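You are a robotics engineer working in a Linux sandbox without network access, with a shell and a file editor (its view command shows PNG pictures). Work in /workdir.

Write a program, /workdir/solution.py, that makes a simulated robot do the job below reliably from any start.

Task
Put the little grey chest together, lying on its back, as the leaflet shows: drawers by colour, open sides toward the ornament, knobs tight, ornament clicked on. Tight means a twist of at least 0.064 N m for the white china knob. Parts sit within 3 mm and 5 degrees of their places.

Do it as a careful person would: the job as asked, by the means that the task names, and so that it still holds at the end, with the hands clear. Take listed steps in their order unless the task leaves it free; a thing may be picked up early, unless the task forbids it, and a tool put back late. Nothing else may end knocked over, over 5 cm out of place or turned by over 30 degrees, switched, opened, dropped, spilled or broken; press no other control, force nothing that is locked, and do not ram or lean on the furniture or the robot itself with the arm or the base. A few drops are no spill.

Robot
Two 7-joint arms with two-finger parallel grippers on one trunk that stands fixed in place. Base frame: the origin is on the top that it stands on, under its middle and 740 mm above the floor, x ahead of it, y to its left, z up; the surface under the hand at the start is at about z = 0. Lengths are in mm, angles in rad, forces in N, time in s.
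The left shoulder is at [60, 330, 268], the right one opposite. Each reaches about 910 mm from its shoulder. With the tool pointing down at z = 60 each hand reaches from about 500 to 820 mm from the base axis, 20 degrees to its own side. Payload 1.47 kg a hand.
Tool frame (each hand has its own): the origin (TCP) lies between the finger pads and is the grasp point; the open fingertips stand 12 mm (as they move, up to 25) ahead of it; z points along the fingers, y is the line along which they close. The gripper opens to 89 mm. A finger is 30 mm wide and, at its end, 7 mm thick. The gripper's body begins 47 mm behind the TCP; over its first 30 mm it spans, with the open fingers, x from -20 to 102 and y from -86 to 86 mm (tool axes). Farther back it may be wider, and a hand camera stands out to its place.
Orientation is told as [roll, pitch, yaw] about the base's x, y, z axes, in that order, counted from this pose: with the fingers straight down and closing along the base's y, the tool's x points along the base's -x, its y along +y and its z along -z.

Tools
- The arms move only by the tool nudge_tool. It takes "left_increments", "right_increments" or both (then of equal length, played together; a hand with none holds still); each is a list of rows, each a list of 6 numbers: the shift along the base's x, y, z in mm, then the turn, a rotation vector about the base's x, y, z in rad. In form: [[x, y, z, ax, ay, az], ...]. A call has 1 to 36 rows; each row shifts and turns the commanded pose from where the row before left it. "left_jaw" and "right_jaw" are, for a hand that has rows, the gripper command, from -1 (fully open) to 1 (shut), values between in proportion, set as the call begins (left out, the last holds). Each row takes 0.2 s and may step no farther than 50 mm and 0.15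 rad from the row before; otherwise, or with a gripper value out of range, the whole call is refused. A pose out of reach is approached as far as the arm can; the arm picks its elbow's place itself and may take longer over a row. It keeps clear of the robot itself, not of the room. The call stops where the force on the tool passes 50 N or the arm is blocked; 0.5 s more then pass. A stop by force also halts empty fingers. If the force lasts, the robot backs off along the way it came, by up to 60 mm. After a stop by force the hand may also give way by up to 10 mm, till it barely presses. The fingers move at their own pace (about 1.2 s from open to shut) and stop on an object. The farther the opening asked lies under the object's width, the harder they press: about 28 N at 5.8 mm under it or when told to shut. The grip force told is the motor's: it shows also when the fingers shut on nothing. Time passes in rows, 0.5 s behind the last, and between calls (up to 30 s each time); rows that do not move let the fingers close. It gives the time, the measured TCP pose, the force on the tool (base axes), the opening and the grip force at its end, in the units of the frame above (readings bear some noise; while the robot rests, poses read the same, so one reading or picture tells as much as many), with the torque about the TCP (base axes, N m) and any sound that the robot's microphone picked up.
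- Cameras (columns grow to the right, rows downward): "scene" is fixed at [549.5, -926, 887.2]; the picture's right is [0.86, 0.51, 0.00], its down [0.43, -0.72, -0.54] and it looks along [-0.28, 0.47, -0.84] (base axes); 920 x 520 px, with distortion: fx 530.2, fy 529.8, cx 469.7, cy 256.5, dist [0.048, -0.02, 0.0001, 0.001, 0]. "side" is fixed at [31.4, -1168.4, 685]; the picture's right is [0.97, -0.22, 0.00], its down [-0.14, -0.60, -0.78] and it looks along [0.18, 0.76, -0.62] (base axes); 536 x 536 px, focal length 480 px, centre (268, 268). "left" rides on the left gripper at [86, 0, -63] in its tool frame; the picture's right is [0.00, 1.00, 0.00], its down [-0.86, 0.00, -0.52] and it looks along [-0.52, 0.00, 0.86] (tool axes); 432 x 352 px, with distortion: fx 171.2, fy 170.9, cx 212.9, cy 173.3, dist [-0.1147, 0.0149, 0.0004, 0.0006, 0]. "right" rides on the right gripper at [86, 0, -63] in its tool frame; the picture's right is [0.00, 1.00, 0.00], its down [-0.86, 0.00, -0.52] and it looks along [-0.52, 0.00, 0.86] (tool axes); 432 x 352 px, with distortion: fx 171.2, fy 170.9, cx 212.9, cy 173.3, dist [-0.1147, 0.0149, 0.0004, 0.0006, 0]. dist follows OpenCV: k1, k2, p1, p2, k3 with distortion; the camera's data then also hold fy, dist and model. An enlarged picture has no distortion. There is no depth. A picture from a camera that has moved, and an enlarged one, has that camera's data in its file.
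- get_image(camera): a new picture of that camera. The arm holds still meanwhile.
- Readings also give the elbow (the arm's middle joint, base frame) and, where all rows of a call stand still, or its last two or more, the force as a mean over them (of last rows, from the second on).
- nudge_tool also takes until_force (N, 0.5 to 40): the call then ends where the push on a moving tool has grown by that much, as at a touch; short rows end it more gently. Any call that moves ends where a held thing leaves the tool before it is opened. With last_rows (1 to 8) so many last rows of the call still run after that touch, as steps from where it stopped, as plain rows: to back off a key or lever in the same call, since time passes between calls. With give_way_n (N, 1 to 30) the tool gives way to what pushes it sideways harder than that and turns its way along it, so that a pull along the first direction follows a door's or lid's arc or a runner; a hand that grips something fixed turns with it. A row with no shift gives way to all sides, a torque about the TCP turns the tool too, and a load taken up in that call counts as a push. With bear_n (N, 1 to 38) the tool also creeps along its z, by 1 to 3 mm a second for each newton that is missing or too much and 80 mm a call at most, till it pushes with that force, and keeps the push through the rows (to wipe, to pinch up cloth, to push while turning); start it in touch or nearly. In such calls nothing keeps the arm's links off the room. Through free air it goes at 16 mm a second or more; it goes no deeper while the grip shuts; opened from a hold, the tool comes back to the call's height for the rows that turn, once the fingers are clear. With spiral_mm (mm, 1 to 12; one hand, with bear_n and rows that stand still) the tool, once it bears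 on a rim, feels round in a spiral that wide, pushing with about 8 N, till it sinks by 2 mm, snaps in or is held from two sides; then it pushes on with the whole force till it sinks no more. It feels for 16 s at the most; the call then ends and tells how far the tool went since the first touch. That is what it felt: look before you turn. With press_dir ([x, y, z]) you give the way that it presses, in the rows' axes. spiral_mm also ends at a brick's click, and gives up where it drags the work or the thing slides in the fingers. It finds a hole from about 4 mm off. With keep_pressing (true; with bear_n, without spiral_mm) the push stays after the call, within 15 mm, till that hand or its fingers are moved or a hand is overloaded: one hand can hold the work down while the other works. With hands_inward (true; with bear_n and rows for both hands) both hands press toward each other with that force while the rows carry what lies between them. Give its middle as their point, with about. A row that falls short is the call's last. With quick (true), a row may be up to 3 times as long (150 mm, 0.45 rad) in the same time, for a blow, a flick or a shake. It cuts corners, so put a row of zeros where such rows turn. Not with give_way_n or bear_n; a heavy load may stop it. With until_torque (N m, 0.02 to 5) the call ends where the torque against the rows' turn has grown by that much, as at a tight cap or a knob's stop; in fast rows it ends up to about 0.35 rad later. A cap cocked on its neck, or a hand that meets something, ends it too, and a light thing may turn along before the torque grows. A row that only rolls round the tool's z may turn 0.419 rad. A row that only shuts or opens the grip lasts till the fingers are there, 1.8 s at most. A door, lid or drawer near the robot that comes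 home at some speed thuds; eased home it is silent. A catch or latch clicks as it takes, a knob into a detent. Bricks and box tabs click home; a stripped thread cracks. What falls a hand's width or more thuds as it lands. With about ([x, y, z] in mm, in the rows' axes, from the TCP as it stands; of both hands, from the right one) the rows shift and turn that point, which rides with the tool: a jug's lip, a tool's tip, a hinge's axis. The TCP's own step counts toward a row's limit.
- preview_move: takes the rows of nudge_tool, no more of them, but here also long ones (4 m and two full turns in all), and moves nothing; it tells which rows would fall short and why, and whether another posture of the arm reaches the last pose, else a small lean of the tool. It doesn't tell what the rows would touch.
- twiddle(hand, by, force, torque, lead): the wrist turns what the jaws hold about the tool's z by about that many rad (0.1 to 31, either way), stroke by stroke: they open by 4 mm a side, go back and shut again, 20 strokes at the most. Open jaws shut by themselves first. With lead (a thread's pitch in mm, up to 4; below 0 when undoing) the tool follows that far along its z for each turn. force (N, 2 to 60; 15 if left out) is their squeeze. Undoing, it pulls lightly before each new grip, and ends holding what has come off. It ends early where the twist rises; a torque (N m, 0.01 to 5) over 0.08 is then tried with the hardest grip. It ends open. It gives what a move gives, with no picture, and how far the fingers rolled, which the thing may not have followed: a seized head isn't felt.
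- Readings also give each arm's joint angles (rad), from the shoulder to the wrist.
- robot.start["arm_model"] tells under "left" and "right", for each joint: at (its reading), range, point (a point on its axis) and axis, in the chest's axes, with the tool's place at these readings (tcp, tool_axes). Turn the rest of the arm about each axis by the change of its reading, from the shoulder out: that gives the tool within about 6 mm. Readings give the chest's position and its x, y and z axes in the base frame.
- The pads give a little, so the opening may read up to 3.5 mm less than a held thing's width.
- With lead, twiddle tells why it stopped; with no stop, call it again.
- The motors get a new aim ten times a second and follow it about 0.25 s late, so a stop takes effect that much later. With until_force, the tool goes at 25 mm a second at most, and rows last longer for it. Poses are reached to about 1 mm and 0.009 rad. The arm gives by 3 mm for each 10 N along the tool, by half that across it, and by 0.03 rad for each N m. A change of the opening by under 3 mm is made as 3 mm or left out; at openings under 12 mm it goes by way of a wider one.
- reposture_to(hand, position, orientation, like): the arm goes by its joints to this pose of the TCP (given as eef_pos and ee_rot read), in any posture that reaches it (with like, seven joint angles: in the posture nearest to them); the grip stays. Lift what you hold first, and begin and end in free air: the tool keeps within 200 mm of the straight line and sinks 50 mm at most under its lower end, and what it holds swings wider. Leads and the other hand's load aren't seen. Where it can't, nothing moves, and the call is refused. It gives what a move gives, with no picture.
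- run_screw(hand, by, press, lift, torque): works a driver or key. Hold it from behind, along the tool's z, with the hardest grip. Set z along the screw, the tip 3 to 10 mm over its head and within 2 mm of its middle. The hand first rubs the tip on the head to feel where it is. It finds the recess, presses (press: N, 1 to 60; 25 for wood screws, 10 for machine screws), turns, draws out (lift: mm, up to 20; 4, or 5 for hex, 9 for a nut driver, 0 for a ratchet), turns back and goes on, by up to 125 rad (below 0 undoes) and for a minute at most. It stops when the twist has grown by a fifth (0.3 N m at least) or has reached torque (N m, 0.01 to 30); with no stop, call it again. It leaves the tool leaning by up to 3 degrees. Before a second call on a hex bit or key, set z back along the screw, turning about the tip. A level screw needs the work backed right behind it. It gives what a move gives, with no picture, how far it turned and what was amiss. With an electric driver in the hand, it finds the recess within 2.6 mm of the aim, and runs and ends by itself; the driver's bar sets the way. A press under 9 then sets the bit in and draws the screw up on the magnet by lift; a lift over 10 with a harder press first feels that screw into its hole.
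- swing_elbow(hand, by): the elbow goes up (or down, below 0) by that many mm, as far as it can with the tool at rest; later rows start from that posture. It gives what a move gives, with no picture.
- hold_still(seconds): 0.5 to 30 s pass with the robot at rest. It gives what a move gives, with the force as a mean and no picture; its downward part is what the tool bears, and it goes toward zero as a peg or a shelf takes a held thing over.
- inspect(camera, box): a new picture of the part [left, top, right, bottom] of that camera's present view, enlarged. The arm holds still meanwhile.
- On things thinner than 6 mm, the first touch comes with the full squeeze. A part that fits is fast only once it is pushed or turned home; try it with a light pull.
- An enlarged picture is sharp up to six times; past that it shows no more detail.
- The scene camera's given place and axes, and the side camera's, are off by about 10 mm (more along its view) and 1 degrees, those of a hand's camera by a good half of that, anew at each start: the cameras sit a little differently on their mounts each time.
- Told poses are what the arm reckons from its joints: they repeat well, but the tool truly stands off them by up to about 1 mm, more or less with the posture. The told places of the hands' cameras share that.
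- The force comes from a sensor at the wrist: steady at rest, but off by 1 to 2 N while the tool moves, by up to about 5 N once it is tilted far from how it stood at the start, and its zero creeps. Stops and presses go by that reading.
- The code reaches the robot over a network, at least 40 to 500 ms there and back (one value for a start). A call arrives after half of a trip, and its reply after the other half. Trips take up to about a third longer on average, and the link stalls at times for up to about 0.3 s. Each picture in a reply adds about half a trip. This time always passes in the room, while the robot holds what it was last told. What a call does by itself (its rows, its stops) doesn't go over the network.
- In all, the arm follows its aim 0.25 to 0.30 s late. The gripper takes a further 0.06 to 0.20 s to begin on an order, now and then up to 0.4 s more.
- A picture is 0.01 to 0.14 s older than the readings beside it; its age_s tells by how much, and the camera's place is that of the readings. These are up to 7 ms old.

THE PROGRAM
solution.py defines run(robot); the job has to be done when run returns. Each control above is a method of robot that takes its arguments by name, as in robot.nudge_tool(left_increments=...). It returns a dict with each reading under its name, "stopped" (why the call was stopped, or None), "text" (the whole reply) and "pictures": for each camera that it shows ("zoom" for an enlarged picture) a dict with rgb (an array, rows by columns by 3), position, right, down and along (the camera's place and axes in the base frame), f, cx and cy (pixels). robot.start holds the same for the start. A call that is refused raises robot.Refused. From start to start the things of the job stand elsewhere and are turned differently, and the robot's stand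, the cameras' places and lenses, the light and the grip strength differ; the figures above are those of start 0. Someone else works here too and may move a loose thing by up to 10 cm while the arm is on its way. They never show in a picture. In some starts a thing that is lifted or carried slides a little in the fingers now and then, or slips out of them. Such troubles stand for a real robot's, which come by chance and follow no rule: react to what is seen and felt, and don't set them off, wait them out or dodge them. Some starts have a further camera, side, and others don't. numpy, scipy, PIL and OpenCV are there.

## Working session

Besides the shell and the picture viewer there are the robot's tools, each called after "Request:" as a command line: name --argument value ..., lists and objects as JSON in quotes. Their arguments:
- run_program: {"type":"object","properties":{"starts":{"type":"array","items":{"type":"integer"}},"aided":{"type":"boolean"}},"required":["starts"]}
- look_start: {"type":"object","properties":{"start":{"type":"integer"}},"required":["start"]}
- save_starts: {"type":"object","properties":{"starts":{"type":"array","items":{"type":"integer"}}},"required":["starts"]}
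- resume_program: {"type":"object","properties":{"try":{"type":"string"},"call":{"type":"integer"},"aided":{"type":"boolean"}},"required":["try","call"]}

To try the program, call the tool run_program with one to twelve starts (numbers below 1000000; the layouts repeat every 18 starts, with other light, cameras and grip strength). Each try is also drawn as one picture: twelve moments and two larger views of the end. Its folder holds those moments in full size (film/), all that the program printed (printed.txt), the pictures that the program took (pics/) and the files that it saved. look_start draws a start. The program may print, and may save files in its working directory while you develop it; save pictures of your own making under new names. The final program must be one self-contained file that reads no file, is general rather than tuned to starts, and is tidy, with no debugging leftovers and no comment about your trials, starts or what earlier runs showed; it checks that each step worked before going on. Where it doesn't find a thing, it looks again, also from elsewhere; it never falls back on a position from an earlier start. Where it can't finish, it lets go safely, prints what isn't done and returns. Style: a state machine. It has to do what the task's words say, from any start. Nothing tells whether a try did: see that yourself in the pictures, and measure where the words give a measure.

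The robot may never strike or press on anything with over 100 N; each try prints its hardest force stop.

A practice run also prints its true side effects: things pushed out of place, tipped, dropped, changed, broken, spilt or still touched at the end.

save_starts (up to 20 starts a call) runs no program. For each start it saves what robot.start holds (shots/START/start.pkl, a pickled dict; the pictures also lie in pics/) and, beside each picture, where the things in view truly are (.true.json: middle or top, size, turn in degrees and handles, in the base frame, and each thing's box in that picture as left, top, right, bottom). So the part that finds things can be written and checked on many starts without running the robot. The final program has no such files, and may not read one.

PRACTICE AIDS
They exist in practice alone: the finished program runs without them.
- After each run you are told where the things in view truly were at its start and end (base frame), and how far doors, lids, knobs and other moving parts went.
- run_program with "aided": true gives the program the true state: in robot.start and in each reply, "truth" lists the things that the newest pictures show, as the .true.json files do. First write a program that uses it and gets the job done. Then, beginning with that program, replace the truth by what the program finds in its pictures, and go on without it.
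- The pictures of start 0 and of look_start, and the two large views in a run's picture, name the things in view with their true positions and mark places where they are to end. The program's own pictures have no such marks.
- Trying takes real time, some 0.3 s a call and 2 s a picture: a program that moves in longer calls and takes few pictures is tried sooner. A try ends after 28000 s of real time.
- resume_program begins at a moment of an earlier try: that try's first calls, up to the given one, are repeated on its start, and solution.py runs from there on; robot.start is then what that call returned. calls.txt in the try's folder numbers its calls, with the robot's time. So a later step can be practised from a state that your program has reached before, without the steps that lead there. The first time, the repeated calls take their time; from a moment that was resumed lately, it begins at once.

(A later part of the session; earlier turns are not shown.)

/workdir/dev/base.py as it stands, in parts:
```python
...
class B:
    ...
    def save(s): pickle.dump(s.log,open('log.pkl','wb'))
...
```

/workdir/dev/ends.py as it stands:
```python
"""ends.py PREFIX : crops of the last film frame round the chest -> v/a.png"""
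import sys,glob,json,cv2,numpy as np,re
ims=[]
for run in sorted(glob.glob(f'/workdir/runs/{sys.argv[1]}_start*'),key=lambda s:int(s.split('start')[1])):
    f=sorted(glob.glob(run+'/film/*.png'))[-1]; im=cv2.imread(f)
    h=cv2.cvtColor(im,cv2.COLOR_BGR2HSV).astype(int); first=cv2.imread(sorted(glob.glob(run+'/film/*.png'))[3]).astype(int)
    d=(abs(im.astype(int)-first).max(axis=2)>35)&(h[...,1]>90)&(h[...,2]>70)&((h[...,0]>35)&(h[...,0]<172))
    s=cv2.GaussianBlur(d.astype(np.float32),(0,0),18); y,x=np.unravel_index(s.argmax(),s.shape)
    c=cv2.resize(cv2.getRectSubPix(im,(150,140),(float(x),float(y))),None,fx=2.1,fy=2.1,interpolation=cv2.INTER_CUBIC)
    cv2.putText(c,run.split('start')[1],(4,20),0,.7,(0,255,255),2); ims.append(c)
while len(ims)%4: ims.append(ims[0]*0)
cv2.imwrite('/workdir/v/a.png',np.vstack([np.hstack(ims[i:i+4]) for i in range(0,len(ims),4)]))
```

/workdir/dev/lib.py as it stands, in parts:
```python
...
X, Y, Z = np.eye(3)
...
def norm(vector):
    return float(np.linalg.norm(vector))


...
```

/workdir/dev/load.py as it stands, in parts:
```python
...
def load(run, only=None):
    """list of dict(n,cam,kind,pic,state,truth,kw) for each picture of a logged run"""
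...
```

Request:
run_program --starts '[103,104,105,106,107,108,109,110,111,112]'

```text
start 103: the program ran to its end; ended at 2176 s after 695 calls; force stops 0; side effects: none; picture: runs/037_start103/film.png
truly, at the start (base frame, mm): little grey chest middle [270.0, -244.0, 39.0], turned -90.0 degrees; long divider middle [425.0, -529.0, 41.0], turned -88.0 degrees; short divider middle [345.0, -531.0, 41.0], turned -88.0 degrees; short divider middle [385.0, -530.0, 41.0], turned -88.0 degrees; small pink drawer middle [427.0, -81.0, 40.0], turned -52.0 degrees; small yellow drawer middle [124.0, 16.0, 40.0], turned 68.0 degrees; small green drawer middle [308.0, 5.0, 40.0], turned -163.0 degrees; small teal drawer middle [428.0, 59.0, 40.0], turned -167.0 degrees; small blue drawer middle [117.0, -88.0, 40.0], turned -96.0 degrees; small purple drawer middle [325.0, -81.0, 40.0], turned -75.0 degrees; white china knob middle [147.0, -386.0, 13.0], turned 160.0 degrees; white china knob middle [61.0, -426.0, 13.0], turned 157.0 degrees; white china knob middle [154.0, -597.0, 13.0], turned -15.0 degrees; white china knob middle [263.0, -431.0, 13.0], turned -119.0 degrees; white china knob middle [242.0, -494.0, 13.0], turned 139.0 degrees; white china knob middle [220.0, -560.0, 13.0], turned 163.0 degrees
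truly, at the end (base frame, mm): little grey chest middle [272.0, -243.0, 39.0], turned -92.0 degrees; long divider middle [265.0, -243.0, 38.0], turned -92.0 degrees; short divider middle [266.0, -211.0, 38.0], turned -2.0 degrees; short divider middle [263.0, -274.0, 38.0], turned -2.0 degrees; small pink drawer middle [295.0, -180.0, 45.0], turned -92.0 degrees; small yellow drawer middle [293.0, -244.0, 45.0], turned -92.0 degrees; small green drawer middle [290.0, -307.0, 45.0], turned -92.0 degrees; small teal drawer middle [240.0, -178.0, 45.0], turned -94.0 degrees; small blue drawer middle [237.0, -241.0, 45.0], turned -91.0 degrees; small purple drawer middle [235.0, -305.0, 45.0], turned -92.0 degrees; white china knob middle [295.0, -180.0, 88.0], turned -140.0 degrees; white china knob middle [237.0, -241.0, 88.0], turned 44.0 degrees; white china knob middle [240.0, -178.0, 88.0], turned 100.0 degrees; white china knob middle [235.0, -305.0, 88.0], turned -92.0 degrees; white china knob middle [290.0, -307.0, 88.0], turned -163.0 degrees; white china knob middle [293.0, -244.0, 88.0], turned -108.0 degrees
PICK: the fingers closed to 0 mm, not on the blue drawer's knob
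The chest is put together.

start 104: the program ran to its end; ended at 1802 s after 837 calls; force stops 0; side effects: none; picture: runs/037_start104/film.png
truly, at the start (base frame, mm): little grey chest middle [335.0, 218.0, 39.0], turned -92.0 degrees; long divider middle [422.0, -6.0, 41.0], turned -82.0 degrees; short divider middle [343.0, -18.0, 41.0], turned -82.0 degrees; short divider middle [382.0, -12.0, 41.0], turned -82.0 degrees; small pink drawer middle [416.0, 387.0, 40.0], turned 46.0 degrees; small yellow drawer middle [221.0, 418.0, 40.0], turned 105.0 degrees; small green drawer middle [322.0, 505.0, 40.0], turned -118.0 degrees; small teal drawer middle [449.0, 507.0, 40.0], turned -99.0 degrees; small blue drawer middle [125.0, 417.0, 40.0], turned 144.0 degrees; small purple drawer middle [327.0, 385.0, 40.0], turned -79.0 degrees; white china knob middle [183.0, 141.0, 13.0], turned 73.0 degrees; white china knob middle [135.0, 1.0, 13.0], turned 145.0 degrees; white china knob middle [285.0, -122.0, 13.0], turned -66.0 degrees; white china knob middle [283.0, 68.0, 13.0], turned -95.0 degrees; white china knob middle [212.0, 88.0, 13.0], turned -85.0 degrees; white china knob middle [200.0, -45.0, 13.0], turned -64.0 degrees
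truly, at the end (base frame, mm): little grey chest middle [335.0, 218.0, 39.0], turned -92.0 degrees; long divider middle [327.0, 219.0, 38.0], turned -92.0 degrees; short divider middle [327.0, 187.0, 38.0], turned -2.0 degrees; short divider middle [329.0, 251.0, 38.0], turned -2.0 degrees; small pink drawer middle [358.0, 282.0, 45.0], turned -92.0 degrees; small yellow drawer middle [356.0, 219.0, 45.0], turned -92.0 degrees; small green drawer middle [354.0, 154.0, 45.0], turned -92.0 degrees; small teal drawer middle [449.0, 507.0, 40.0], turned -99.0 degrees; small blue drawer middle [638.0, 478.0, 24.0], turned 168.0 degrees; small purple drawer middle [298.0, 156.0, 45.0], turned -92.0 degrees; white china knob middle [183.0, 141.0, 13.0], turned 73.0 degrees; white china knob middle [135.0, 1.0, 13.0], turned 145.0 degrees; white china knob middle [285.0, -122.0, 13.0], turned -66.0 degrees; white china knob middle [283.0, 68.0, 13.0], turned -95.0 degrees; white china knob middle [212.0, 88.0, 13.0], turned -85.0 degrees; white china knob middle [200.0, -45.0, 13.0], turned -64.0 degrees
PICK: the right short divider left the fingers
PICK: no hand has room to take the right short divider
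PICK: no hand has room to take the right short divider
PICK: the right short divider left the fingers
AIM: the right short divider cannot be made out in the fingers
AIM: the right short divider cannot be made out in the fingers
SET_ASIDE: the blue drawer left the fingers
PICK: no hand has room to take the blue drawer
DRAG: no hand gets at the blue drawer
PICK: no hand has room to take the blue drawer
DRAG: no hand gets at the blue drawer
PICK: no hand has room to take the blue drawer
DRAG: no hand gets at the blue drawer
PICK: no hand has room to take the blue drawer
DRAG: no hand gets at the blue drawer
PICK: no hand has room to take the blue drawer
DRAG: no hand gets at the blue drawer
PICK: no hand has room to take the blue drawer
DRAG: no hand gets at the blue drawer
PICK: no hand has room to take the blue drawer
DRAG: no hand gets at the blue drawer
PICK: no hand has room to take the blue drawer
DRAG: no hand gets at the blue drawer
PICK: no hand has room to take the blue drawer
DRAG: no hand gets at the blue drawer
PICK: no hand has room to take the blue drawer
DRAG: no hand gets at the blue drawer
Not done: blue drawer, teal drawer, green drawer's knob, yellow drawer's knob, pink drawer's knob, purple drawer's knob, blue drawer's knob, teal drawer's knob, ornament

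start 105: the program ran to its end; ended at 2075 s after 655 calls; force stops 0; side effects: none; picture: runs/037_start105/film.png
truly, at the start (base frame, mm): little grey chest middle [306.0, -59.0, 39.0], turned 3.0 degrees; long divider middle [424.0, -373.0, 41.0], turned -89.0 degrees; short divider middle [344.0, -374.0, 41.0], turned -89.0 degrees; short divider middle [384.0, -373.0, 41.0], turned -89.0 degrees; small pink drawer middle [376.0, 131.0, 40.0], turned -81.0 degrees; small yellow drawer middle [135.0, 26.0, 40.0], turned -64.0 degrees; small green drawer middle [270.0, 224.0, 40.0], turned -13.0 degrees; small teal drawer middle [524.0, 227.0, 40.0], turned -40.0 degrees; small blue drawer middle [93.0, 170.0, 40.0], turned 161.0 degrees; small purple drawer middle [240.0, 116.0, 40.0], turned 51.0 degrees; white china knob middle [155.0, -145.0, 13.0], turned -49.0 degrees; white china knob middle [221.0, -274.0, 13.0], turned 97.0 degrees; white china knob middle [218.0, -331.0, 13.0], turned 155.0 degrees; white china knob middle [303.0, -185.0, 13.0], turned 55.0 degrees; white china knob middle [263.0, -256.0, 13.0], turned 84.0 degrees; white china knob middle [228.0, -380.0, 13.0], turned -116.0 degrees
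truly, at the end (base frame, mm): little grey chest middle [306.0, -58.0, 39.0], turned 3.0 degrees; long divider middle [306.0, -65.0, 38.0], turned 3.0 degrees; short divider middle [275.0, -67.0, 38.0], turned -87.0 degrees; short divider middle [339.0, -63.0, 38.0], turned -87.0 degrees; small pink drawer middle [241.0, -41.0, 45.0], turned 3.0 degrees; small yellow drawer middle [305.0, -37.0, 45.0], turned 3.0 degrees; small green drawer middle [369.0, -34.0, 45.0], turned 3.0 degrees; small teal drawer middle [244.0, -96.0, 45.0], turned 4.0 degrees; small blue drawer middle [308.0, -93.0, 45.0], turned 4.0 degrees; small purple drawer middle [372.0, -89.0, 45.0], turned 4.0 degrees; white china knob middle [308.0, -93.0, 88.0], turned 15.0 degrees; white china knob middle [369.0, -34.0, 88.0], turned 102.0 degrees; white china knob middle [241.0, -41.0, 88.0], turned 100.0 degrees; white china knob middle [244.0, -96.0, 88.0], turned 59.0 degrees; white china knob middle [372.0, -89.0, 88.0], turned 88.0 degrees; white china knob middle [305.0, -37.0, 88.0], turned 97.0 degrees
The chest is put together.

start 106: the program ran to its end; ended at 2134 s after 692 calls; force stops 0; side effects: none; picture: runs/037_start106/film.png
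truly, at the start (base frame, mm): little grey chest middle [351.0, -273.0, 39.0], turned 78.0 degrees; long divider middle [427.0, -592.0, 41.0], turned -103.0 degrees; short divider middle [349.0, -574.0, 41.0], turned -103.0 degrees; short divider middle [388.0, -583.0, 41.0], turned -103.0 degrees; small pink drawer middle [441.0, -71.0, 40.0], turned -113.0 degrees; small yellow drawer middle [42.0, -118.0, 40.0], turned 121.0 degrees; small green drawer middle [249.0, -74.0, 40.0], turned -8.0 degrees; small teal drawer middle [371.0, 32.0, 40.0], turned -140.0 degrees; small blue drawer middle [147.0, -51.0, 40.0], turned -77.0 degrees; small purple drawer middle [334.0, -62.0, 40.0], turned -115.0 degrees; white china knob middle [161.0, -391.0, 13.0], turned 17.0 degrees; white china knob middle [152.0, -453.0, 13.0], turned 0.0 degrees; white china knob middle [215.0, -443.0, 13.0], turned -175.0 degrees; white china knob middle [202.0, -313.0, 13.0], turned -115.0 degrees; white china knob middle [221.0, -508.0, 13.0], turned -94.0 degrees; white china knob middle [152.0, -548.0, 13.0], turned -107.0 degrees
truly, at the end (base frame, mm): little grey chest middle [351.0, -273.0, 39.0], turned 76.0 degrees; long divider middle [357.0, -274.0, 38.0], turned -104.0 degrees; short divider middle [365.0, -243.0, 38.0], turned -14.0 degrees; short divider middle [350.0, -305.0, 38.0], turned -14.0 degrees; small pink drawer middle [315.0, -330.0, 45.0], turned 76.0 degrees; small yellow drawer middle [330.0, -268.0, 45.0], turned 77.0 degrees; small green drawer middle [346.0, -206.0, 45.0], turned 76.0 degrees; small teal drawer middle [369.0, -343.0, 45.0], turned 77.0 degrees; small blue drawer middle [385.0, -282.0, 45.0], turned 76.0 degrees; small purple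 drawer middle [400.0, -219.0, 45.0], turned 76.0 degrees; white china knob middle [330.0, -268.0, 88.0], turned 65.0 degrees; white china knob middle [400.0, -219.0, 88.0], turned 105.0 degrees; white china knob middle [315.0, -330.0, 88.0], turned -144.0 degrees; white china knob middle [369.0, -343.0, 88.0], turned 83.0 degrees; white china knob middle [346.0, -206.0, 88.0], turned -17.0 degrees; white china knob middle [385.0, -282.0, 88.0], turned -30.0 degrees
PICK: the pink drawer's knob lies otherwise than it did
PICK: the left arm cannot go down from this posture
PICK: the left arm cannot go down from this posture
The chest is put together.

start 107: the program ran to its end; ended at 2122 s after 727 calls; force stops 0; side effects: none; picture: runs/037_start107/film.png
truly, at the start (base frame, mm): little grey chest middle [388.0, 43.0, 39.0], turned 172.0 degrees; long divider middle [454.0, -228.0, 41.0], turned -87.0 degrees; short divider middle [374.0, -233.0, 41.0], turned -87.0 degrees; short divider middle [414.0, -231.0, 41.0], turned -87.0 degrees; small pink drawer middle [459.0, 203.0, 40.0], turned 152.0 degrees; small yellow drawer middle [168.0, 137.0, 40.0], turned -115.0 degrees; small green drawer middle [294.0, 345.0, 40.0], turned -179.0 degrees; small teal drawer middle [492.0, 365.0, 40.0], turned 68.0 degrees; small blue drawer middle [204.0, 284.0, 40.0], turned 165.0 degrees; small purple drawer middle [362.0, 246.0, 40.0], turned -29.0 degrees; white china knob middle [280.0, -99.0, 13.0], turned 58.0 degrees; white china knob middle [162.0, -38.0, 13.0], turned 96.0 degrees; white china knob middle [99.0, -166.0, 13.0], turned -87.0 degrees; white china knob middle [221.0, -8.0, 13.0], turned 74.0 degrees; white china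 knob middle [193.0, -179.0, 13.0], turned -123.0 degrees; white china knob middle [295.0, -226.0, 13.0], turned 82.0 degrees
truly, at the end (base frame, mm): little grey chest middle [388.0, 42.0, 39.0], turned 173.0 degrees; long divider middle [388.0, 48.0, 38.0], turned -7.0 degrees; short divider middle [420.0, 44.0, 38.0], turned -97.0 degrees; short divider middle [356.0, 53.0, 38.0], turned -97.0 degrees; small pink drawer middle [448.0, 12.0, 45.0], turned 173.0 degrees; small yellow drawer middle [385.0, 20.0, 45.0], turned 173.0 degrees; small green drawer middle [321.0, 29.0, 45.0], turned 173.0 degrees; small teal drawer middle [455.0, 68.0, 45.0], turned 174.0 degrees; small blue drawer middle [392.0, 76.0, 45.0], turned 174.0 degrees; small purple drawer middle [328.0, 84.0, 45.0], turned 174.0 degrees; white china knob middle [328.0, 84.0, 88.0], turned 85.0 degrees; white china knob middle [392.0, 76.0, 88.0], turned 149.0 degrees; white china knob middle [455.0, 68.0, 88.0], turned -62.0 degrees; white china knob middle [448.0, 12.0, 88.0], turned 68.0 degrees; white china knob middle [385.0, 20.0, 88.0], turned -100.0 degrees; white china knob middle [321.0, 29.0, 88.0], turned 105.0 degrees
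The chest is put together.

start 108: the program ran to its end; ended at 2101 s after 691 calls; force stops 0; side effects: none; picture: runs/037_start108/film.png
truly, at the start (base frame, mm): little grey chest middle [373.0, -365.0, 39.0], turned -4.0 degrees; long divider middle [457.0, -677.0, 41.0], turned -101.0 degrees; short divider middle [378.0, -661.0, 41.0], turned -101.0 degrees; short divider middle [418.0, -669.0, 41.0], turned -101.0 degrees; small pink drawer middle [458.0, -122.0, 40.0], turned 87.0 degrees; small yellow drawer middle [104.0, -208.0, 40.0], turned 21.0 degrees; small green drawer middle [368.0, -54.0, 40.0], turned 95.0 degrees; small teal drawer middle [543.0, -26.0, 40.0], turned 175.0 degrees; small blue drawer middle [200.0, -187.0, 40.0], turned 50.0 degrees; small purple drawer middle [339.0, -139.0, 40.0], turned -55.0 degrees; white china knob middle [143.0, -429.0, 13.0], turned -29.0 degrees; white china knob middle [262.0, -511.0, 13.0], turned 70.0 degrees; white china knob middle [100.0, -634.0, 13.0], turned 110.0 degrees; white china knob middle [381.0, -527.0, 13.0], turned -53.0 degrees; white china knob middle [203.0, -613.0, 13.0], turned -53.0 degrees; white china knob middle [254.0, -613.0, 13.0], turned -124.0 degrees
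truly, at the end (base frame, mm): little grey chest middle [373.0, -364.0, 39.0], turned -5.0 degrees; long divider middle [373.0, -370.0, 38.0], turned -5.0 degrees; short divider middle [405.0, -373.0, 38.0], turned -95.0 degrees; short divider middle [341.0, -368.0, 38.0], turned -95.0 degrees; small pink drawer middle [311.0, -337.0, 45.0], turned -4.0 degrees; small yellow drawer middle [374.0, -343.0, 45.0], turned -5.0 degrees; small green drawer middle [438.0, -348.0, 45.0], turned -4.0 degrees; small teal drawer middle [307.0, -393.0, 45.0], turned -5.0 degrees; small blue drawer middle [371.0, -398.0, 45.0], turned -4.0 degrees; small purple drawer middle [434.0, -403.0, 45.0], turned -4.0 degrees; white china knob middle [311.0, -337.0, 88.0], turned 147.0 degrees; white china knob middle [371.0, -398.0, 88.0], turned 94.0 degrees; white china knob middle [307.0, -393.0, 88.0], turned 165.0 degrees; white china knob middle [374.0, -343.0, 88.0], turned -26.0 degrees; white china knob middle [434.0, -403.0, 88.0], turned 3.0 degrees; white china knob middle [438.0, -348.0, 88.0], turned -68.0 degrees
PICK: the fingers closed to 0 mm, not on the teal drawer
The chest is put together.

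start 109: the program ran to its end; ended at 1954 s after 651 calls; force stops 0; side effects: none; picture: runs/037_start109/film.png
truly, at the start (base frame, mm): little grey chest middle [296.0, 204.0, 39.0], turned -84.0 degrees; long divider middle [447.0, -3.0, 41.0], turned -72.0 degrees; short divider middle [371.0, -27.0, 41.0], turned -72.0 degrees; short divider middle [409.0, -15.0, 41.0], turned -72.0 degrees; small pink drawer middle [442.0, 444.0, 40.0], turned -110.0 degrees; small yellow drawer middle [209.0, 439.0, 40.0], turned -24.0 degrees; small green drawer middle [311.0, 519.0, 40.0], turned -94.0 degrees; small teal drawer middle [383.0, 565.0, 40.0], turned -175.0 degrees; small blue drawer middle [175.0, 532.0, 40.0], turned 6.0 degrees; small purple drawer middle [360.0, 415.0, 40.0], turned -69.0 degrees; white china knob middle [94.0, 217.0, 13.0], turned -6.0 degrees; white china knob middle [47.0, 109.0, 13.0], turned 45.0 degrees; white china knob middle [260.0, -131.0, 13.0], turned 138.0 degrees; white china knob middle [251.0, 40.0, 13.0], turned -95.0 degrees; white china knob middle [195.0, 51.0, 13.0], turned -119.0 degrees; white china knob middle [262.0, -26.0, 13.0], turned 14.0 degrees
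truly, at the end (base frame, mm): little grey chest middle [296.0, 205.0, 39.0], turned -85.0 degrees; long divider middle [290.0, 205.0, 38.0], turned -85.0 degrees; short divider middle [286.0, 236.0, 38.0], turned 5.0 degrees; short divider middle [292.0, 173.0, 38.0], turned 5.0 degrees; small pink drawer middle [312.0, 271.0, 45.0], turned -84.0 degrees; small yellow drawer middle [317.0, 207.0, 45.0], turned -84.0 degrees; small green drawer middle [323.0, 144.0, 45.0], turned -85.0 degrees; small teal drawer middle [256.0, 266.0, 45.0], turned -84.0 degrees; small blue drawer middle [262.0, 202.0, 45.0], turned -85.0 degrees; small purple drawer middle [267.0, 139.0, 45.0], turned -84.0 degrees; white china knob middle [256.0, 266.0, 88.0], turned 29.0 degrees; white china knob middle [317.0, 207.0, 88.0], turned -39.0 degrees; white china knob middle [323.0, 144.0, 88.0], turned 175.0 degrees; white china knob middle [267.0, 139.0, 88.0], turned -58.0 degrees; white china knob middle [262.0, 202.0, 88.0], turned -83.0 degrees; white china knob middle [312.0, 271.0, 88.0], turned 50.0 degrees
The chest is put together.

start 110: the program ran to its end; ended at 2059 s after 705 calls; force stops 0; side effects: none; picture: runs/037_start110/film.png
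truly, at the start (base frame, mm): little grey chest middle [288.0, 216.0, 39.0], turned 0.0 degrees; long divider middle [465.0, -21.0, 41.0], turned -101.0 degrees; short divider middle [387.0, -6.0, 41.0], turned -101.0 degrees; short divider middle [426.0, -14.0, 41.0], turned -101.0 degrees; small pink drawer middle [457.0, 410.0, 40.0], turned 30.0 degrees; small yellow drawer middle [139.0, 470.0, 40.0], turned -20.0 degrees; small green drawer middle [349.0, 522.0, 40.0], turned 33.0 degrees; small teal drawer middle [514.0, 507.0, 40.0], turned -15.0 degrees; small blue drawer middle [249.0, 533.0, 40.0], turned -107.0 degrees; small purple drawer middle [350.0, 369.0, 40.0], turned -30.0 degrees; white china knob middle [188.0, 2.0, 13.0], turned -124.0 degrees; white china knob middle [135.0, -19.0, 13.0], turned -145.0 degrees; white china knob middle [298.0, -102.0, 13.0], turned -24.0 degrees; white china knob middle [207.0, 66.0, 13.0], turned -165.0 degrees; white china knob middle [310.0, -26.0, 13.0], turned -98.0 degrees; white china knob middle [269.0, 33.0, 13.0], turned 170.0 degrees
truly, at the end (base frame, mm): little grey chest middle [288.0, 217.0, 39.0], turned 0.0 degrees; long divider middle [288.0, 210.0, 38.0], turned 0.0 degrees; short divider middle [257.0, 210.0, 38.0], turned -90.0 degrees; short divider middle [321.0, 210.0, 38.0], turned -90.0 degrees; small pink drawer middle [225.0, 238.0, 45.0], turned 0.0 degrees; small yellow drawer middle [288.0, 238.0, 45.0], turned -1.0 degrees; small green drawer middle [352.0, 238.0, 45.0], turned 0.0 degrees; small teal drawer middle [225.0, 183.0, 45.0], turned 0.0 degrees; small blue drawer middle [289.0, 182.0, 45.0], turned 0.0 degrees; small purple drawer middle [352.0, 182.0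, 45.0], turned 0.0 degrees; white china knob middle [288.0, 238.0, 88.0], turned -59.0 degrees; white china knob middle [225.0, 183.0, 88.0], turned -114.0 degrees; white china knob middle [352.0, 238.0, 88.0], turned 6.0 degrees; white china knob middle [289.0, 182.0, 88.0], turned -134.0 degrees; white china knob middle [225.0, 238.0, 88.0], turned -67.0 degrees; white china knob middle [352.0, 182.0, 88.0], turned -158.0 degrees
PICK: the fingers closed to 0 mm, not on the pink drawer
The chest is put together.

start 111: the program ran to its end; ended at 2142 s after 732 calls; force stops 0; side effects: none; picture: runs/037_start111/film.png
truly, at the start (base frame, mm): little grey chest middle [278.0, 201.0, 39.0], turned -89.0 degrees; long divider middle [427.0, -65.0, 41.0], turned -91.0 degrees; short divider middle [347.0, -63.0, 41.0], turned -91.0 degrees; short divider middle [387.0, -64.0, 41.0], turned -91.0 degrees; small pink drawer middle [391.0, 397.0, 40.0], turned -108.0 degrees; small yellow drawer middle [219.0, 372.0, 40.0], turned -137.0 degrees; small green drawer middle [314.0, 534.0, 40.0], turned -54.0 degrees; small teal drawer middle [442.0, 522.0, 40.0], turned 84.0 degrees; small blue drawer middle [141.0, 477.0, 40.0], turned 159.0 degrees; small purple drawer middle [307.0, 430.0, 40.0], turned -110.0 degrees; white china knob middle [112.0, 138.0, 13.0], turned 155.0 degrees; white china knob middle [216.0, 46.0, 13.0], turned -72.0 degrees; white china knob middle [151.0, -115.0, 13.0], turned 29.0 degrees; white china knob middle [412.0, 156.0, 13.0], turned -105.0 degrees; white china knob middle [270.0, 24.0, 13.0], turned 4.0 degrees; white china knob middle [261.0, -117.0, 13.0], turned 5.0 degrees
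truly, at the end (base frame, mm): little grey chest middle [276.0, 200.0, 39.0], turned -90.0 degrees; long divider middle [270.0, 200.0, 38.0], turned -90.0 degrees; short divider middle [269.0, 232.0, 38.0], turned 0.0 degrees; short divider middle [269.0, 168.0, 38.0], turned 0.0 degrees; small pink drawer middle [297.0, 264.0, 45.0], turned -91.0 degrees; small yellow drawer middle [297.0, 200.0, 45.0], turned -90.0 degrees; small green drawer middle [297.0, 136.0, 45.0], turned -90.0 degrees; small teal drawer middle [241.0, 264.0, 45.0], turned -88.0 degrees; small blue drawer middle [242.0, 201.0, 45.0], turned -90.0 degrees; small purple drawer middle [241.0, 136.0, 45.0], turned -89.0 degrees; white china knob middle [242.0, 201.0, 88.0], turned 155.0 degrees; white china knob middle [241.0, 136.0, 88.0], turned -41.0 degrees; white china knob middle [241.0, 264.0, 88.0], turned 30.0 degrees; white china knob middle [297.0, 136.0, 88.0], turned -105.0 degrees; white china knob middle [297.0, 264.0, 88.0], turned 33.0 degrees; white china knob middle [297.0, 200.0, 88.0], turned 40.0 degrees
PICK: the left short divider left the fingers
PICK: the fingers closed to 0 mm, not on the green drawer
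The chest is put together.

start 112: the program ran to its end; ended at 2712 s after 982 calls; force stops 0; side effects: none; picture: runs/037_start112/film.png
truly, at the start (base frame, mm): little grey chest middle [329.0, -251.0, 39.0], turned -90.0 degrees; long divider middle [447.0, -540.0, 41.0], turned -85.0 degrees; short divider middle [367.0, -547.0, 41.0], turned -85.0 degrees; short divider middle [407.0, -544.0, 41.0], turned -85.0 degrees; small pink drawer middle [431.0, -93.0, 40.0], turned 88.0 degrees; small yellow drawer middle [113.0, -218.0, 40.0], turned -45.0 degrees; small green drawer middle [208.0, -57.0, 40.0], turned -102.0 degrees; small teal drawer middle [331.0, 42.0, 40.0], turned 128.0 degrees; small blue drawer middle [109.0, -84.0, 40.0], turned 71.0 degrees; small purple drawer middle [345.0, -40.0, 40.0], turned -86.0 degrees; white china knob middle [185.0, -365.0, 13.0], turned 172.0 degrees; white china knob middle [115.0, -511.0, 13.0], turned 10.0 degrees; white china knob middle [162.0, -558.0, 13.0], turned 99.0 degrees; white china knob middle [302.0, -396.0, 13.0], turned 131.0 degrees; white china knob middle [218.0, -493.0, 13.0], turned -85.0 degrees; white china knob middle [307.0, -612.0, 13.0], turned -28.0 degrees
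truly, at the end (base frame, mm): little grey chest middle [330.0, -253.0, 39.0], turned -90.0 degrees; long divider middle [323.0, -253.0, 38.0], turned -90.0 degrees; short divider middle [323.0, -221.0, 38.0], turned 0.0 degrees; short divider middle [323.0, -285.0, 38.0], turned 0.0 degrees; small pink drawer middle [351.0, -189.0, 45.0], turned -90.0 degrees; small yellow drawer middle [351.0, -253.0, 45.0], turned -90.0 degrees; small green drawer middle [351.0, -317.0, 45.0], turned -90.0 degrees; small teal drawer middle [295.0, -189.0, 45.0], turned -89.0 degrees; small blue drawer middle [295.0, -253.0, 45.0], turned -90.0 degrees; small purple drawer middle [295.0, -316.0, 45.0], turned -90.0 degrees; white china knob middle [295.0, -316.0, 88.0], turned -8.0 degrees; white china knob middle [295.0, -253.0, 88.0], turned -110.0 degrees; white china knob middle [351.0, -189.0, 88.0], turned -170.0 degrees; white china knob middle [295.0, -189.0, 88.0], turned -104.0 degrees; white china knob middle [351.0, -253.0, 88.0], turned -87.0 degrees; white china knob middle [351.0, -317.0, 88.0], turned 35.0 degrees
PICK: the left short divider left the fingers
PICK: no hand has room to take the left short divider
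PICK: the left short divider left the fingers
PICK: the fingers closed to 35 mm, not on the left short divider
AIM: the left short divider cannot be made out in the fingers
PICK: the fingers closed to 0 mm, not on the green drawer
PICK: the purple drawer left the fingers
The chest is put together.
```

```bash
cd /workdir && python dev/ends.py 037 && cmp solution.py dev/final_037.py && cmp solution.py runs/037_start103/solution.py && echo same; cat dev/meas.py | head -30; ls runs/037_start104 runs/037_start104/film; ls runs/037_start104/pics | wc -l
```

```text
same
import numpy as np, cv2, pickle
from scipy.spatial.transform import Rotation as Rot
def rv(w): return Rot.from_rotvec(w).as_matrix()
class View:
    def __init__(s,pic):
        s.pic=pic; s.rgb=pic['rgb']; s.img=cv2.GaussianBlur(s.rgb.astype(np.float32),(0,0),.6)
        A=np.array([pic['right'],pic['down'],pic['along']],float).T
        u,_,vt=np.linalg.svd(A); s.A=u@vt; s.p=np.array(pic['position'],float)
        s.f=np.array([pic['f'],pic.get('fy',pic['f'])]); s.c=np.array([pic['cx'],pic['cy']]); s.d=pic.get('dist')
    def cam(s,m): return s.p+s.A@m[:3], s.A@rv(m[3:6]*1e-3)
    def proj(s,X,m):
        p,A=s.cam(m); Y=(X-p)@A; x=Y[:,:2]/np.maximum(Y[:,2:],1)
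        if s.d is not None:
            k1,k2,p1,p2,k3=s.d; r2=np.minimum((x**2).sum(1,keepdims=True),4); a,b=x[:,:1],x[:,1:]
            x=x*(1+k1*r2+k2*r2**2)+np.hstack([2*p1*a*b+p2*(r2+2*a*a),p1*(r2+2*b*b)+2*p2*a*b])
        return x*s.f+s.c
def hidden(X,eye,boxes,eps=.25):
    d=eye-X; d=np.where(abs(d)<1e-9,1e-9,d); hid=np.zeros(len(X),bool)
    for lo,hi in boxes:
        a=(np.array(lo)+eps-X)/d; b=(np.array(hi)-eps-X)/d
        t0=np.minimum(a,b).max(1); t1=np.maximum(a,b).min(1)
        hid|=(t1>np.maximum(t0,0))&(t0<1)
    return hid
def search(v,u,t,k):
    n=np.stack([-t[:,1],t[:,0]],1); o=np.arange(-k-1,k+1.01,.5)
    pr=0
    for s in (-2,-1,0,1,2):
        g=(u+t*s)[:,None]+n[:,None]*o[None,:,None]
        pr=pr+cv2.remap(v.img,g[...,0].astype(np.float32),g[...,1].astype(np.float32),cv2.INTER_CUBIC,borderMode=cv2.BORDER_REPLICATE)/5
    G=np.linalg.norm(pr[:,2:]-pr[:,:-2],axis=2); o=o[1:-1]
runs/037_start104:
calls.txt
film
film.png
pics
printed.txt
solution.py

runs/037_start104/film:
00_0s.png
01_51s.png
02_87s.png
03_175s.png
04_273s.png
05_445s.png
06_621s.png
07_854s.png
08_1057s.png
09_1307s.png
10_1534s.png
11_1802s.png
600
```

View /workdir/v/a.png

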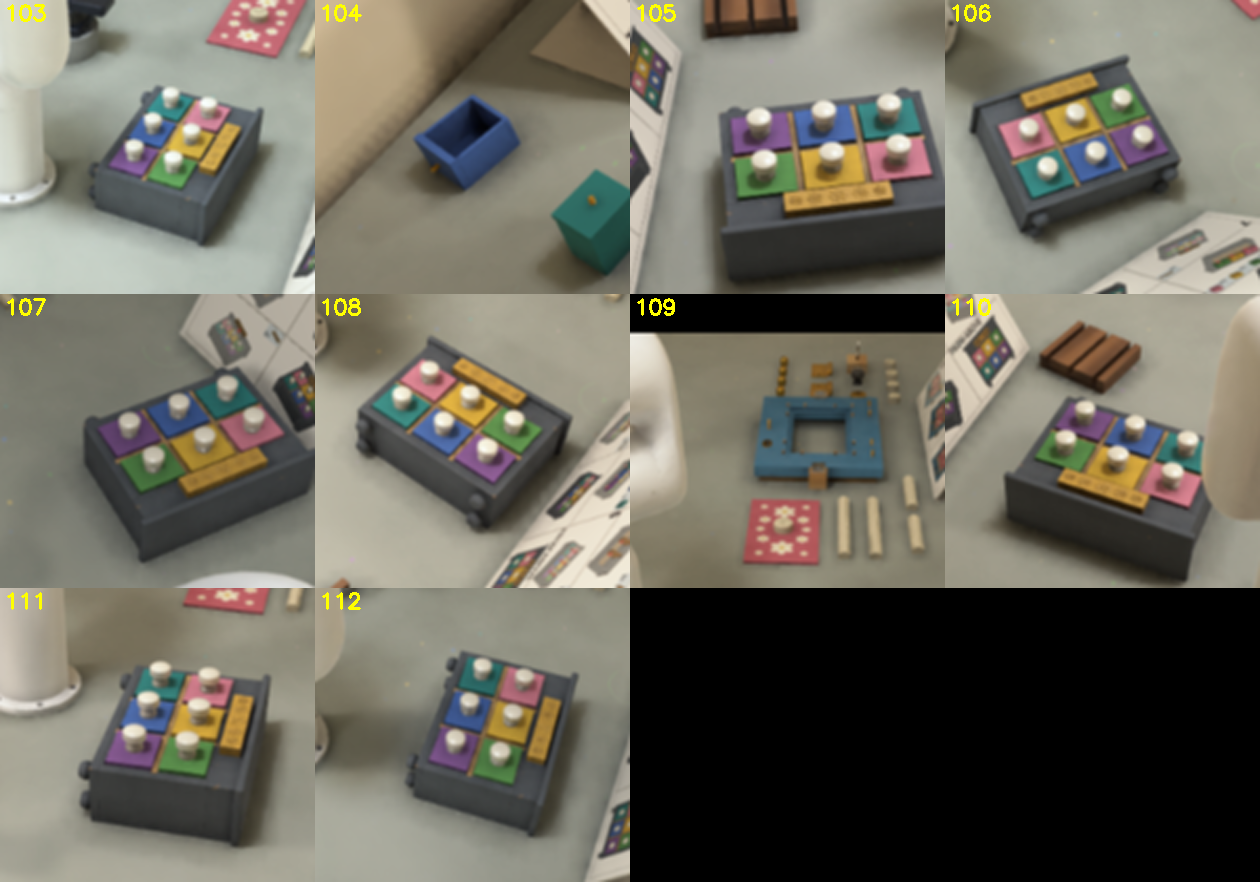

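View /workdir/runs/037_start104/film.png

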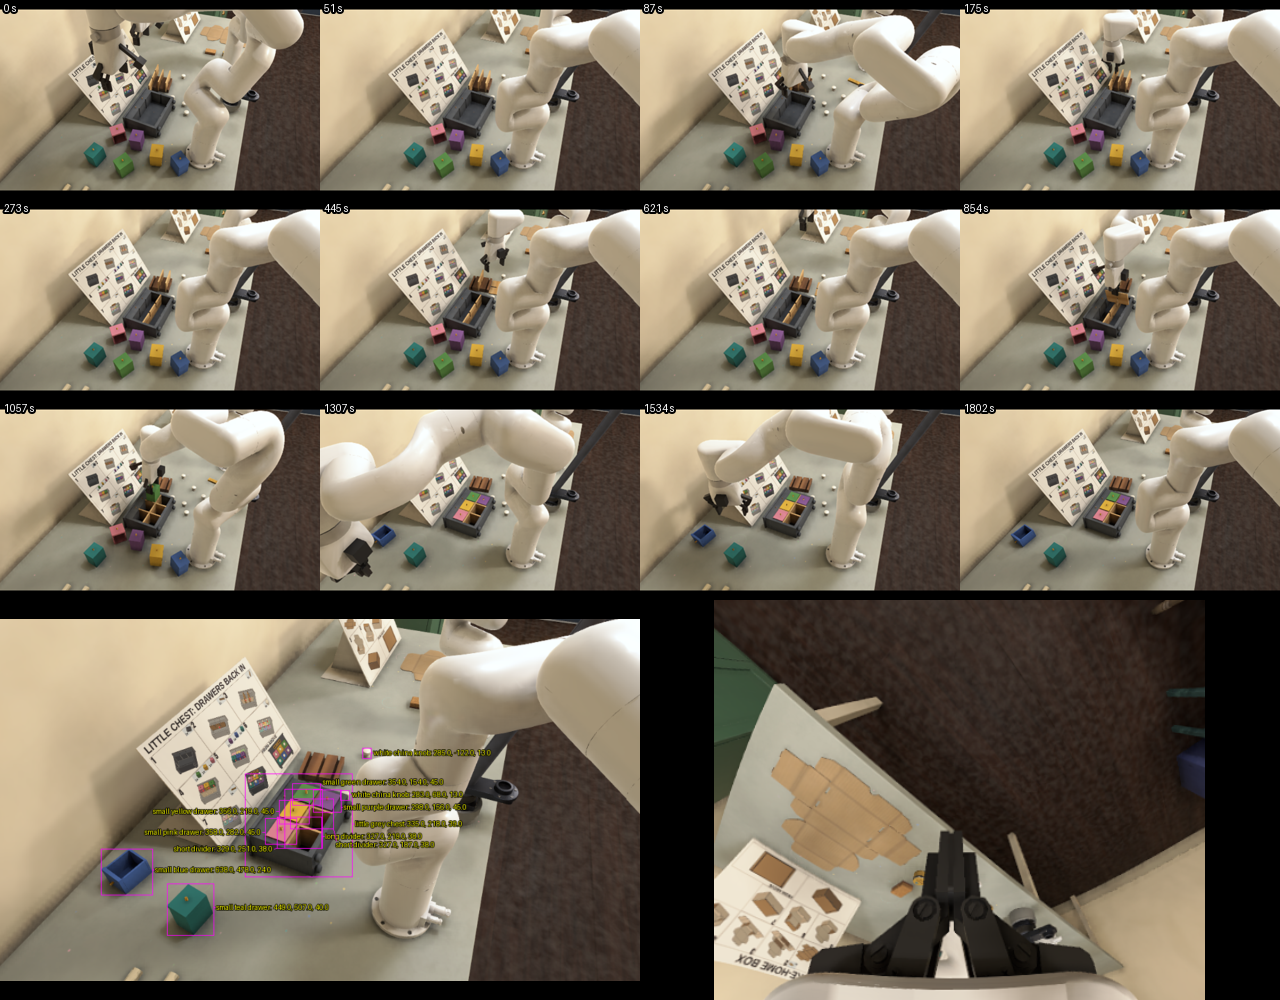

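```bash
cd /workdir && grep -n "^TABLE" -B1 -A2 src/*.py | cut -c1-200; cat dev/benches.py | head -40; cat dev/t10.py | head -30; ls runs | grep -E "start(14|32|50|68|86)$"; python - <<'EOF'
from PIL import Image
im=Image.open('runs/037_start109/film.png'); im.crop((0,600,700,1000)).resize((1400,800)).save('v/b.png')
EOF
```

```text
src/32_find.py-4-
src/32_find.py:5:TABLE = np.array([[-80.0, -1000.0], [640.0, 860.0]])
src/32_find.py-6-
src/32_find.py-7-
from t5 import *
from util import _R
def bench_of(run):
    B=Bench([np.array([60,330,0.]),np.array([60,-330,0.])]); B.chest,poses,B.rack,B.floor_plan,B.bare,start=pickle.load(open(run+'/bench.pkl','rb'))
    for p,q in zip(B.parts,poses): p.pose=q
    arms=[Arm(_R(start),n) for n in('left','right')]
    return B,arms,Planner(arms,B),start
from benches import *
from util import _R
for run in [r for r in SURVEYS if not r.endswith("30")][int(sys.argv[1])::2]:
    B,arms,PL,start=bench_of(run); t=time.time()
    s=f'{run[-2:]} ({B.chest[0,3]:.0f},{B.chest[1,3]:.0f}) '
    def ways(arm,a,b,part,held):
        arm.reply=dict(start); arm.reply[arm.name+'_joint angles']=a
        balls=hand_balls(40)
        if held is not None: balls=np.vstack([balls,np.c_[put(held,part.kind.shape.corners),np.zeros(8)]])
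        w=next(PL.room(arm,B.things(part)).ways(b,balls),None)
        return 'X' if w is None else '' if len(w)==1 else 'v'
    at={a:PL.parked[a] for a in arms}
    for p in B.parts:
        for _ in range(2):
            try: e=PL.errand(p)
            except Setback as x: s+=f'[NONE {p.name} {p.pose[:2,3].round()}] '; break
            a=e.pick.arm; w=ways(a,at[a],e.pick.joints,p,None)+ways(a,e.pick.joints,e.place.joints,p,inverse(e.grip)); at={x:PL.parked[x] for x in arms}; at[a]=e.place.joints
            f=lambda r: f'{r.merit:.0f}'+('*' if abs(r.joints[4])>2 else '' if r.joints[4]==0 else "'")
            s+=a.name[0]+f(e.pick)+'/'+f(e.place)+w
            if e.aside is None: s+=' '; break
            s+=f'[{p.pose[0,3]:.0f},{p.pose[1,3]:.0f} l{lean_of(e.pick.goal):.2f}]>'; p.pose=e.aside
        p.seated=True
    print(s,f't{time.time()-t:.0f}',flush=True)
015_start32
022_start50
024_start14
025_start14
027_start68
029_start86
```

View /workdir/v/b.png

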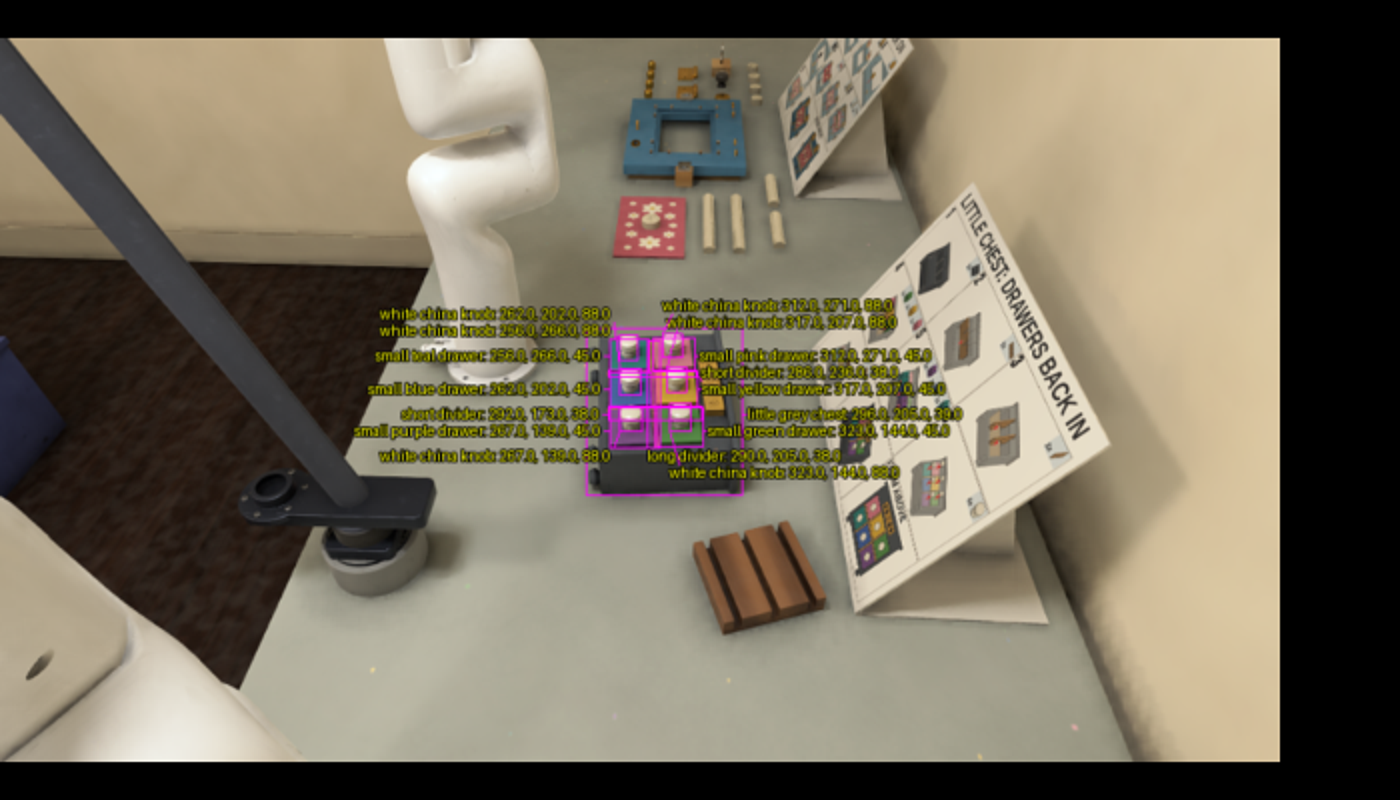

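```bash
cd /workdir && cat > dev/t80.py <<'EOF'
import json,glob,numpy as np,cv2,sys
from PIL import Image
def proj(c,X):
    A=np.array([c['right'],c['down'],c['along']]).T; Y=(X-np.array(c['position']))@A; x=Y[...,:2]/np.maximum(Y[...,2:],1)
    r2=(x**2).sum(-1,keepdims=True); k=c.get('dist') or [0]*5
    u=x*(1+k[0]*r2+k[1]*r2**2)*[c['f'],c.get('fy',c['f'])]+[c['cx'],c['cy']]
    return u,(Y[...,2]>20)&(r2[...,0]<2.2)
runs=sorted(glob.glob('runs/037_*'))+sorted(glob.glob('runs/030_*'))
tiles=[]
for run in runs:
    xs,ys=np.meshgrid(np.arange(560,800,2.),np.arange(-900,900,4.)); X=np.stack([xs,ys,0*xs],-1)
    best=np.full(xs.shape,1e9); out=np.zeros(xs.shape+(3,),np.uint8)
    js=[j for j in sorted(glob.glob(run+'/pics/*.json'),key=lambda j:int(j.split('/')[-1].split('_')[0])) if ('left' in j or 'right' in j) and 'true' not in j][:12]
    for j in js:
        c=json.load(open(j)); im=np.array(Image.open(j[:-5]+'.png').convert('RGB'))
        u,ok=proj(c,X); ok&=(u[...,0]>2)&(u[...,0]<430)&(u[...,1]>2)&(u[...,1]<235)
        d=np.where(ok,np.linalg.norm(X-c['position'],axis=-1),1e9); m=d<best; best[m]=d[m]
        out[m]=cv2.remap(im,u[...,0].astype('f'),u[...,1].astype('f'),1)[m]
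    for x in (650,700,750): out[::6,(x-560)//2]=(255,0,0)
    cv2.putText(out,run.split('start')[1],(2,14),0,.5,(0,0,255),1); tiles.append(np.pad(out,((0,4),(0,4),(0,0))))
Image.fromarray(np.vstack([np.hstack(tiles[:10]),np.hstack(tiles[10:20])])).save('v/a.png')
EOF
python dev/t80.py
```

```text
(no output)
```

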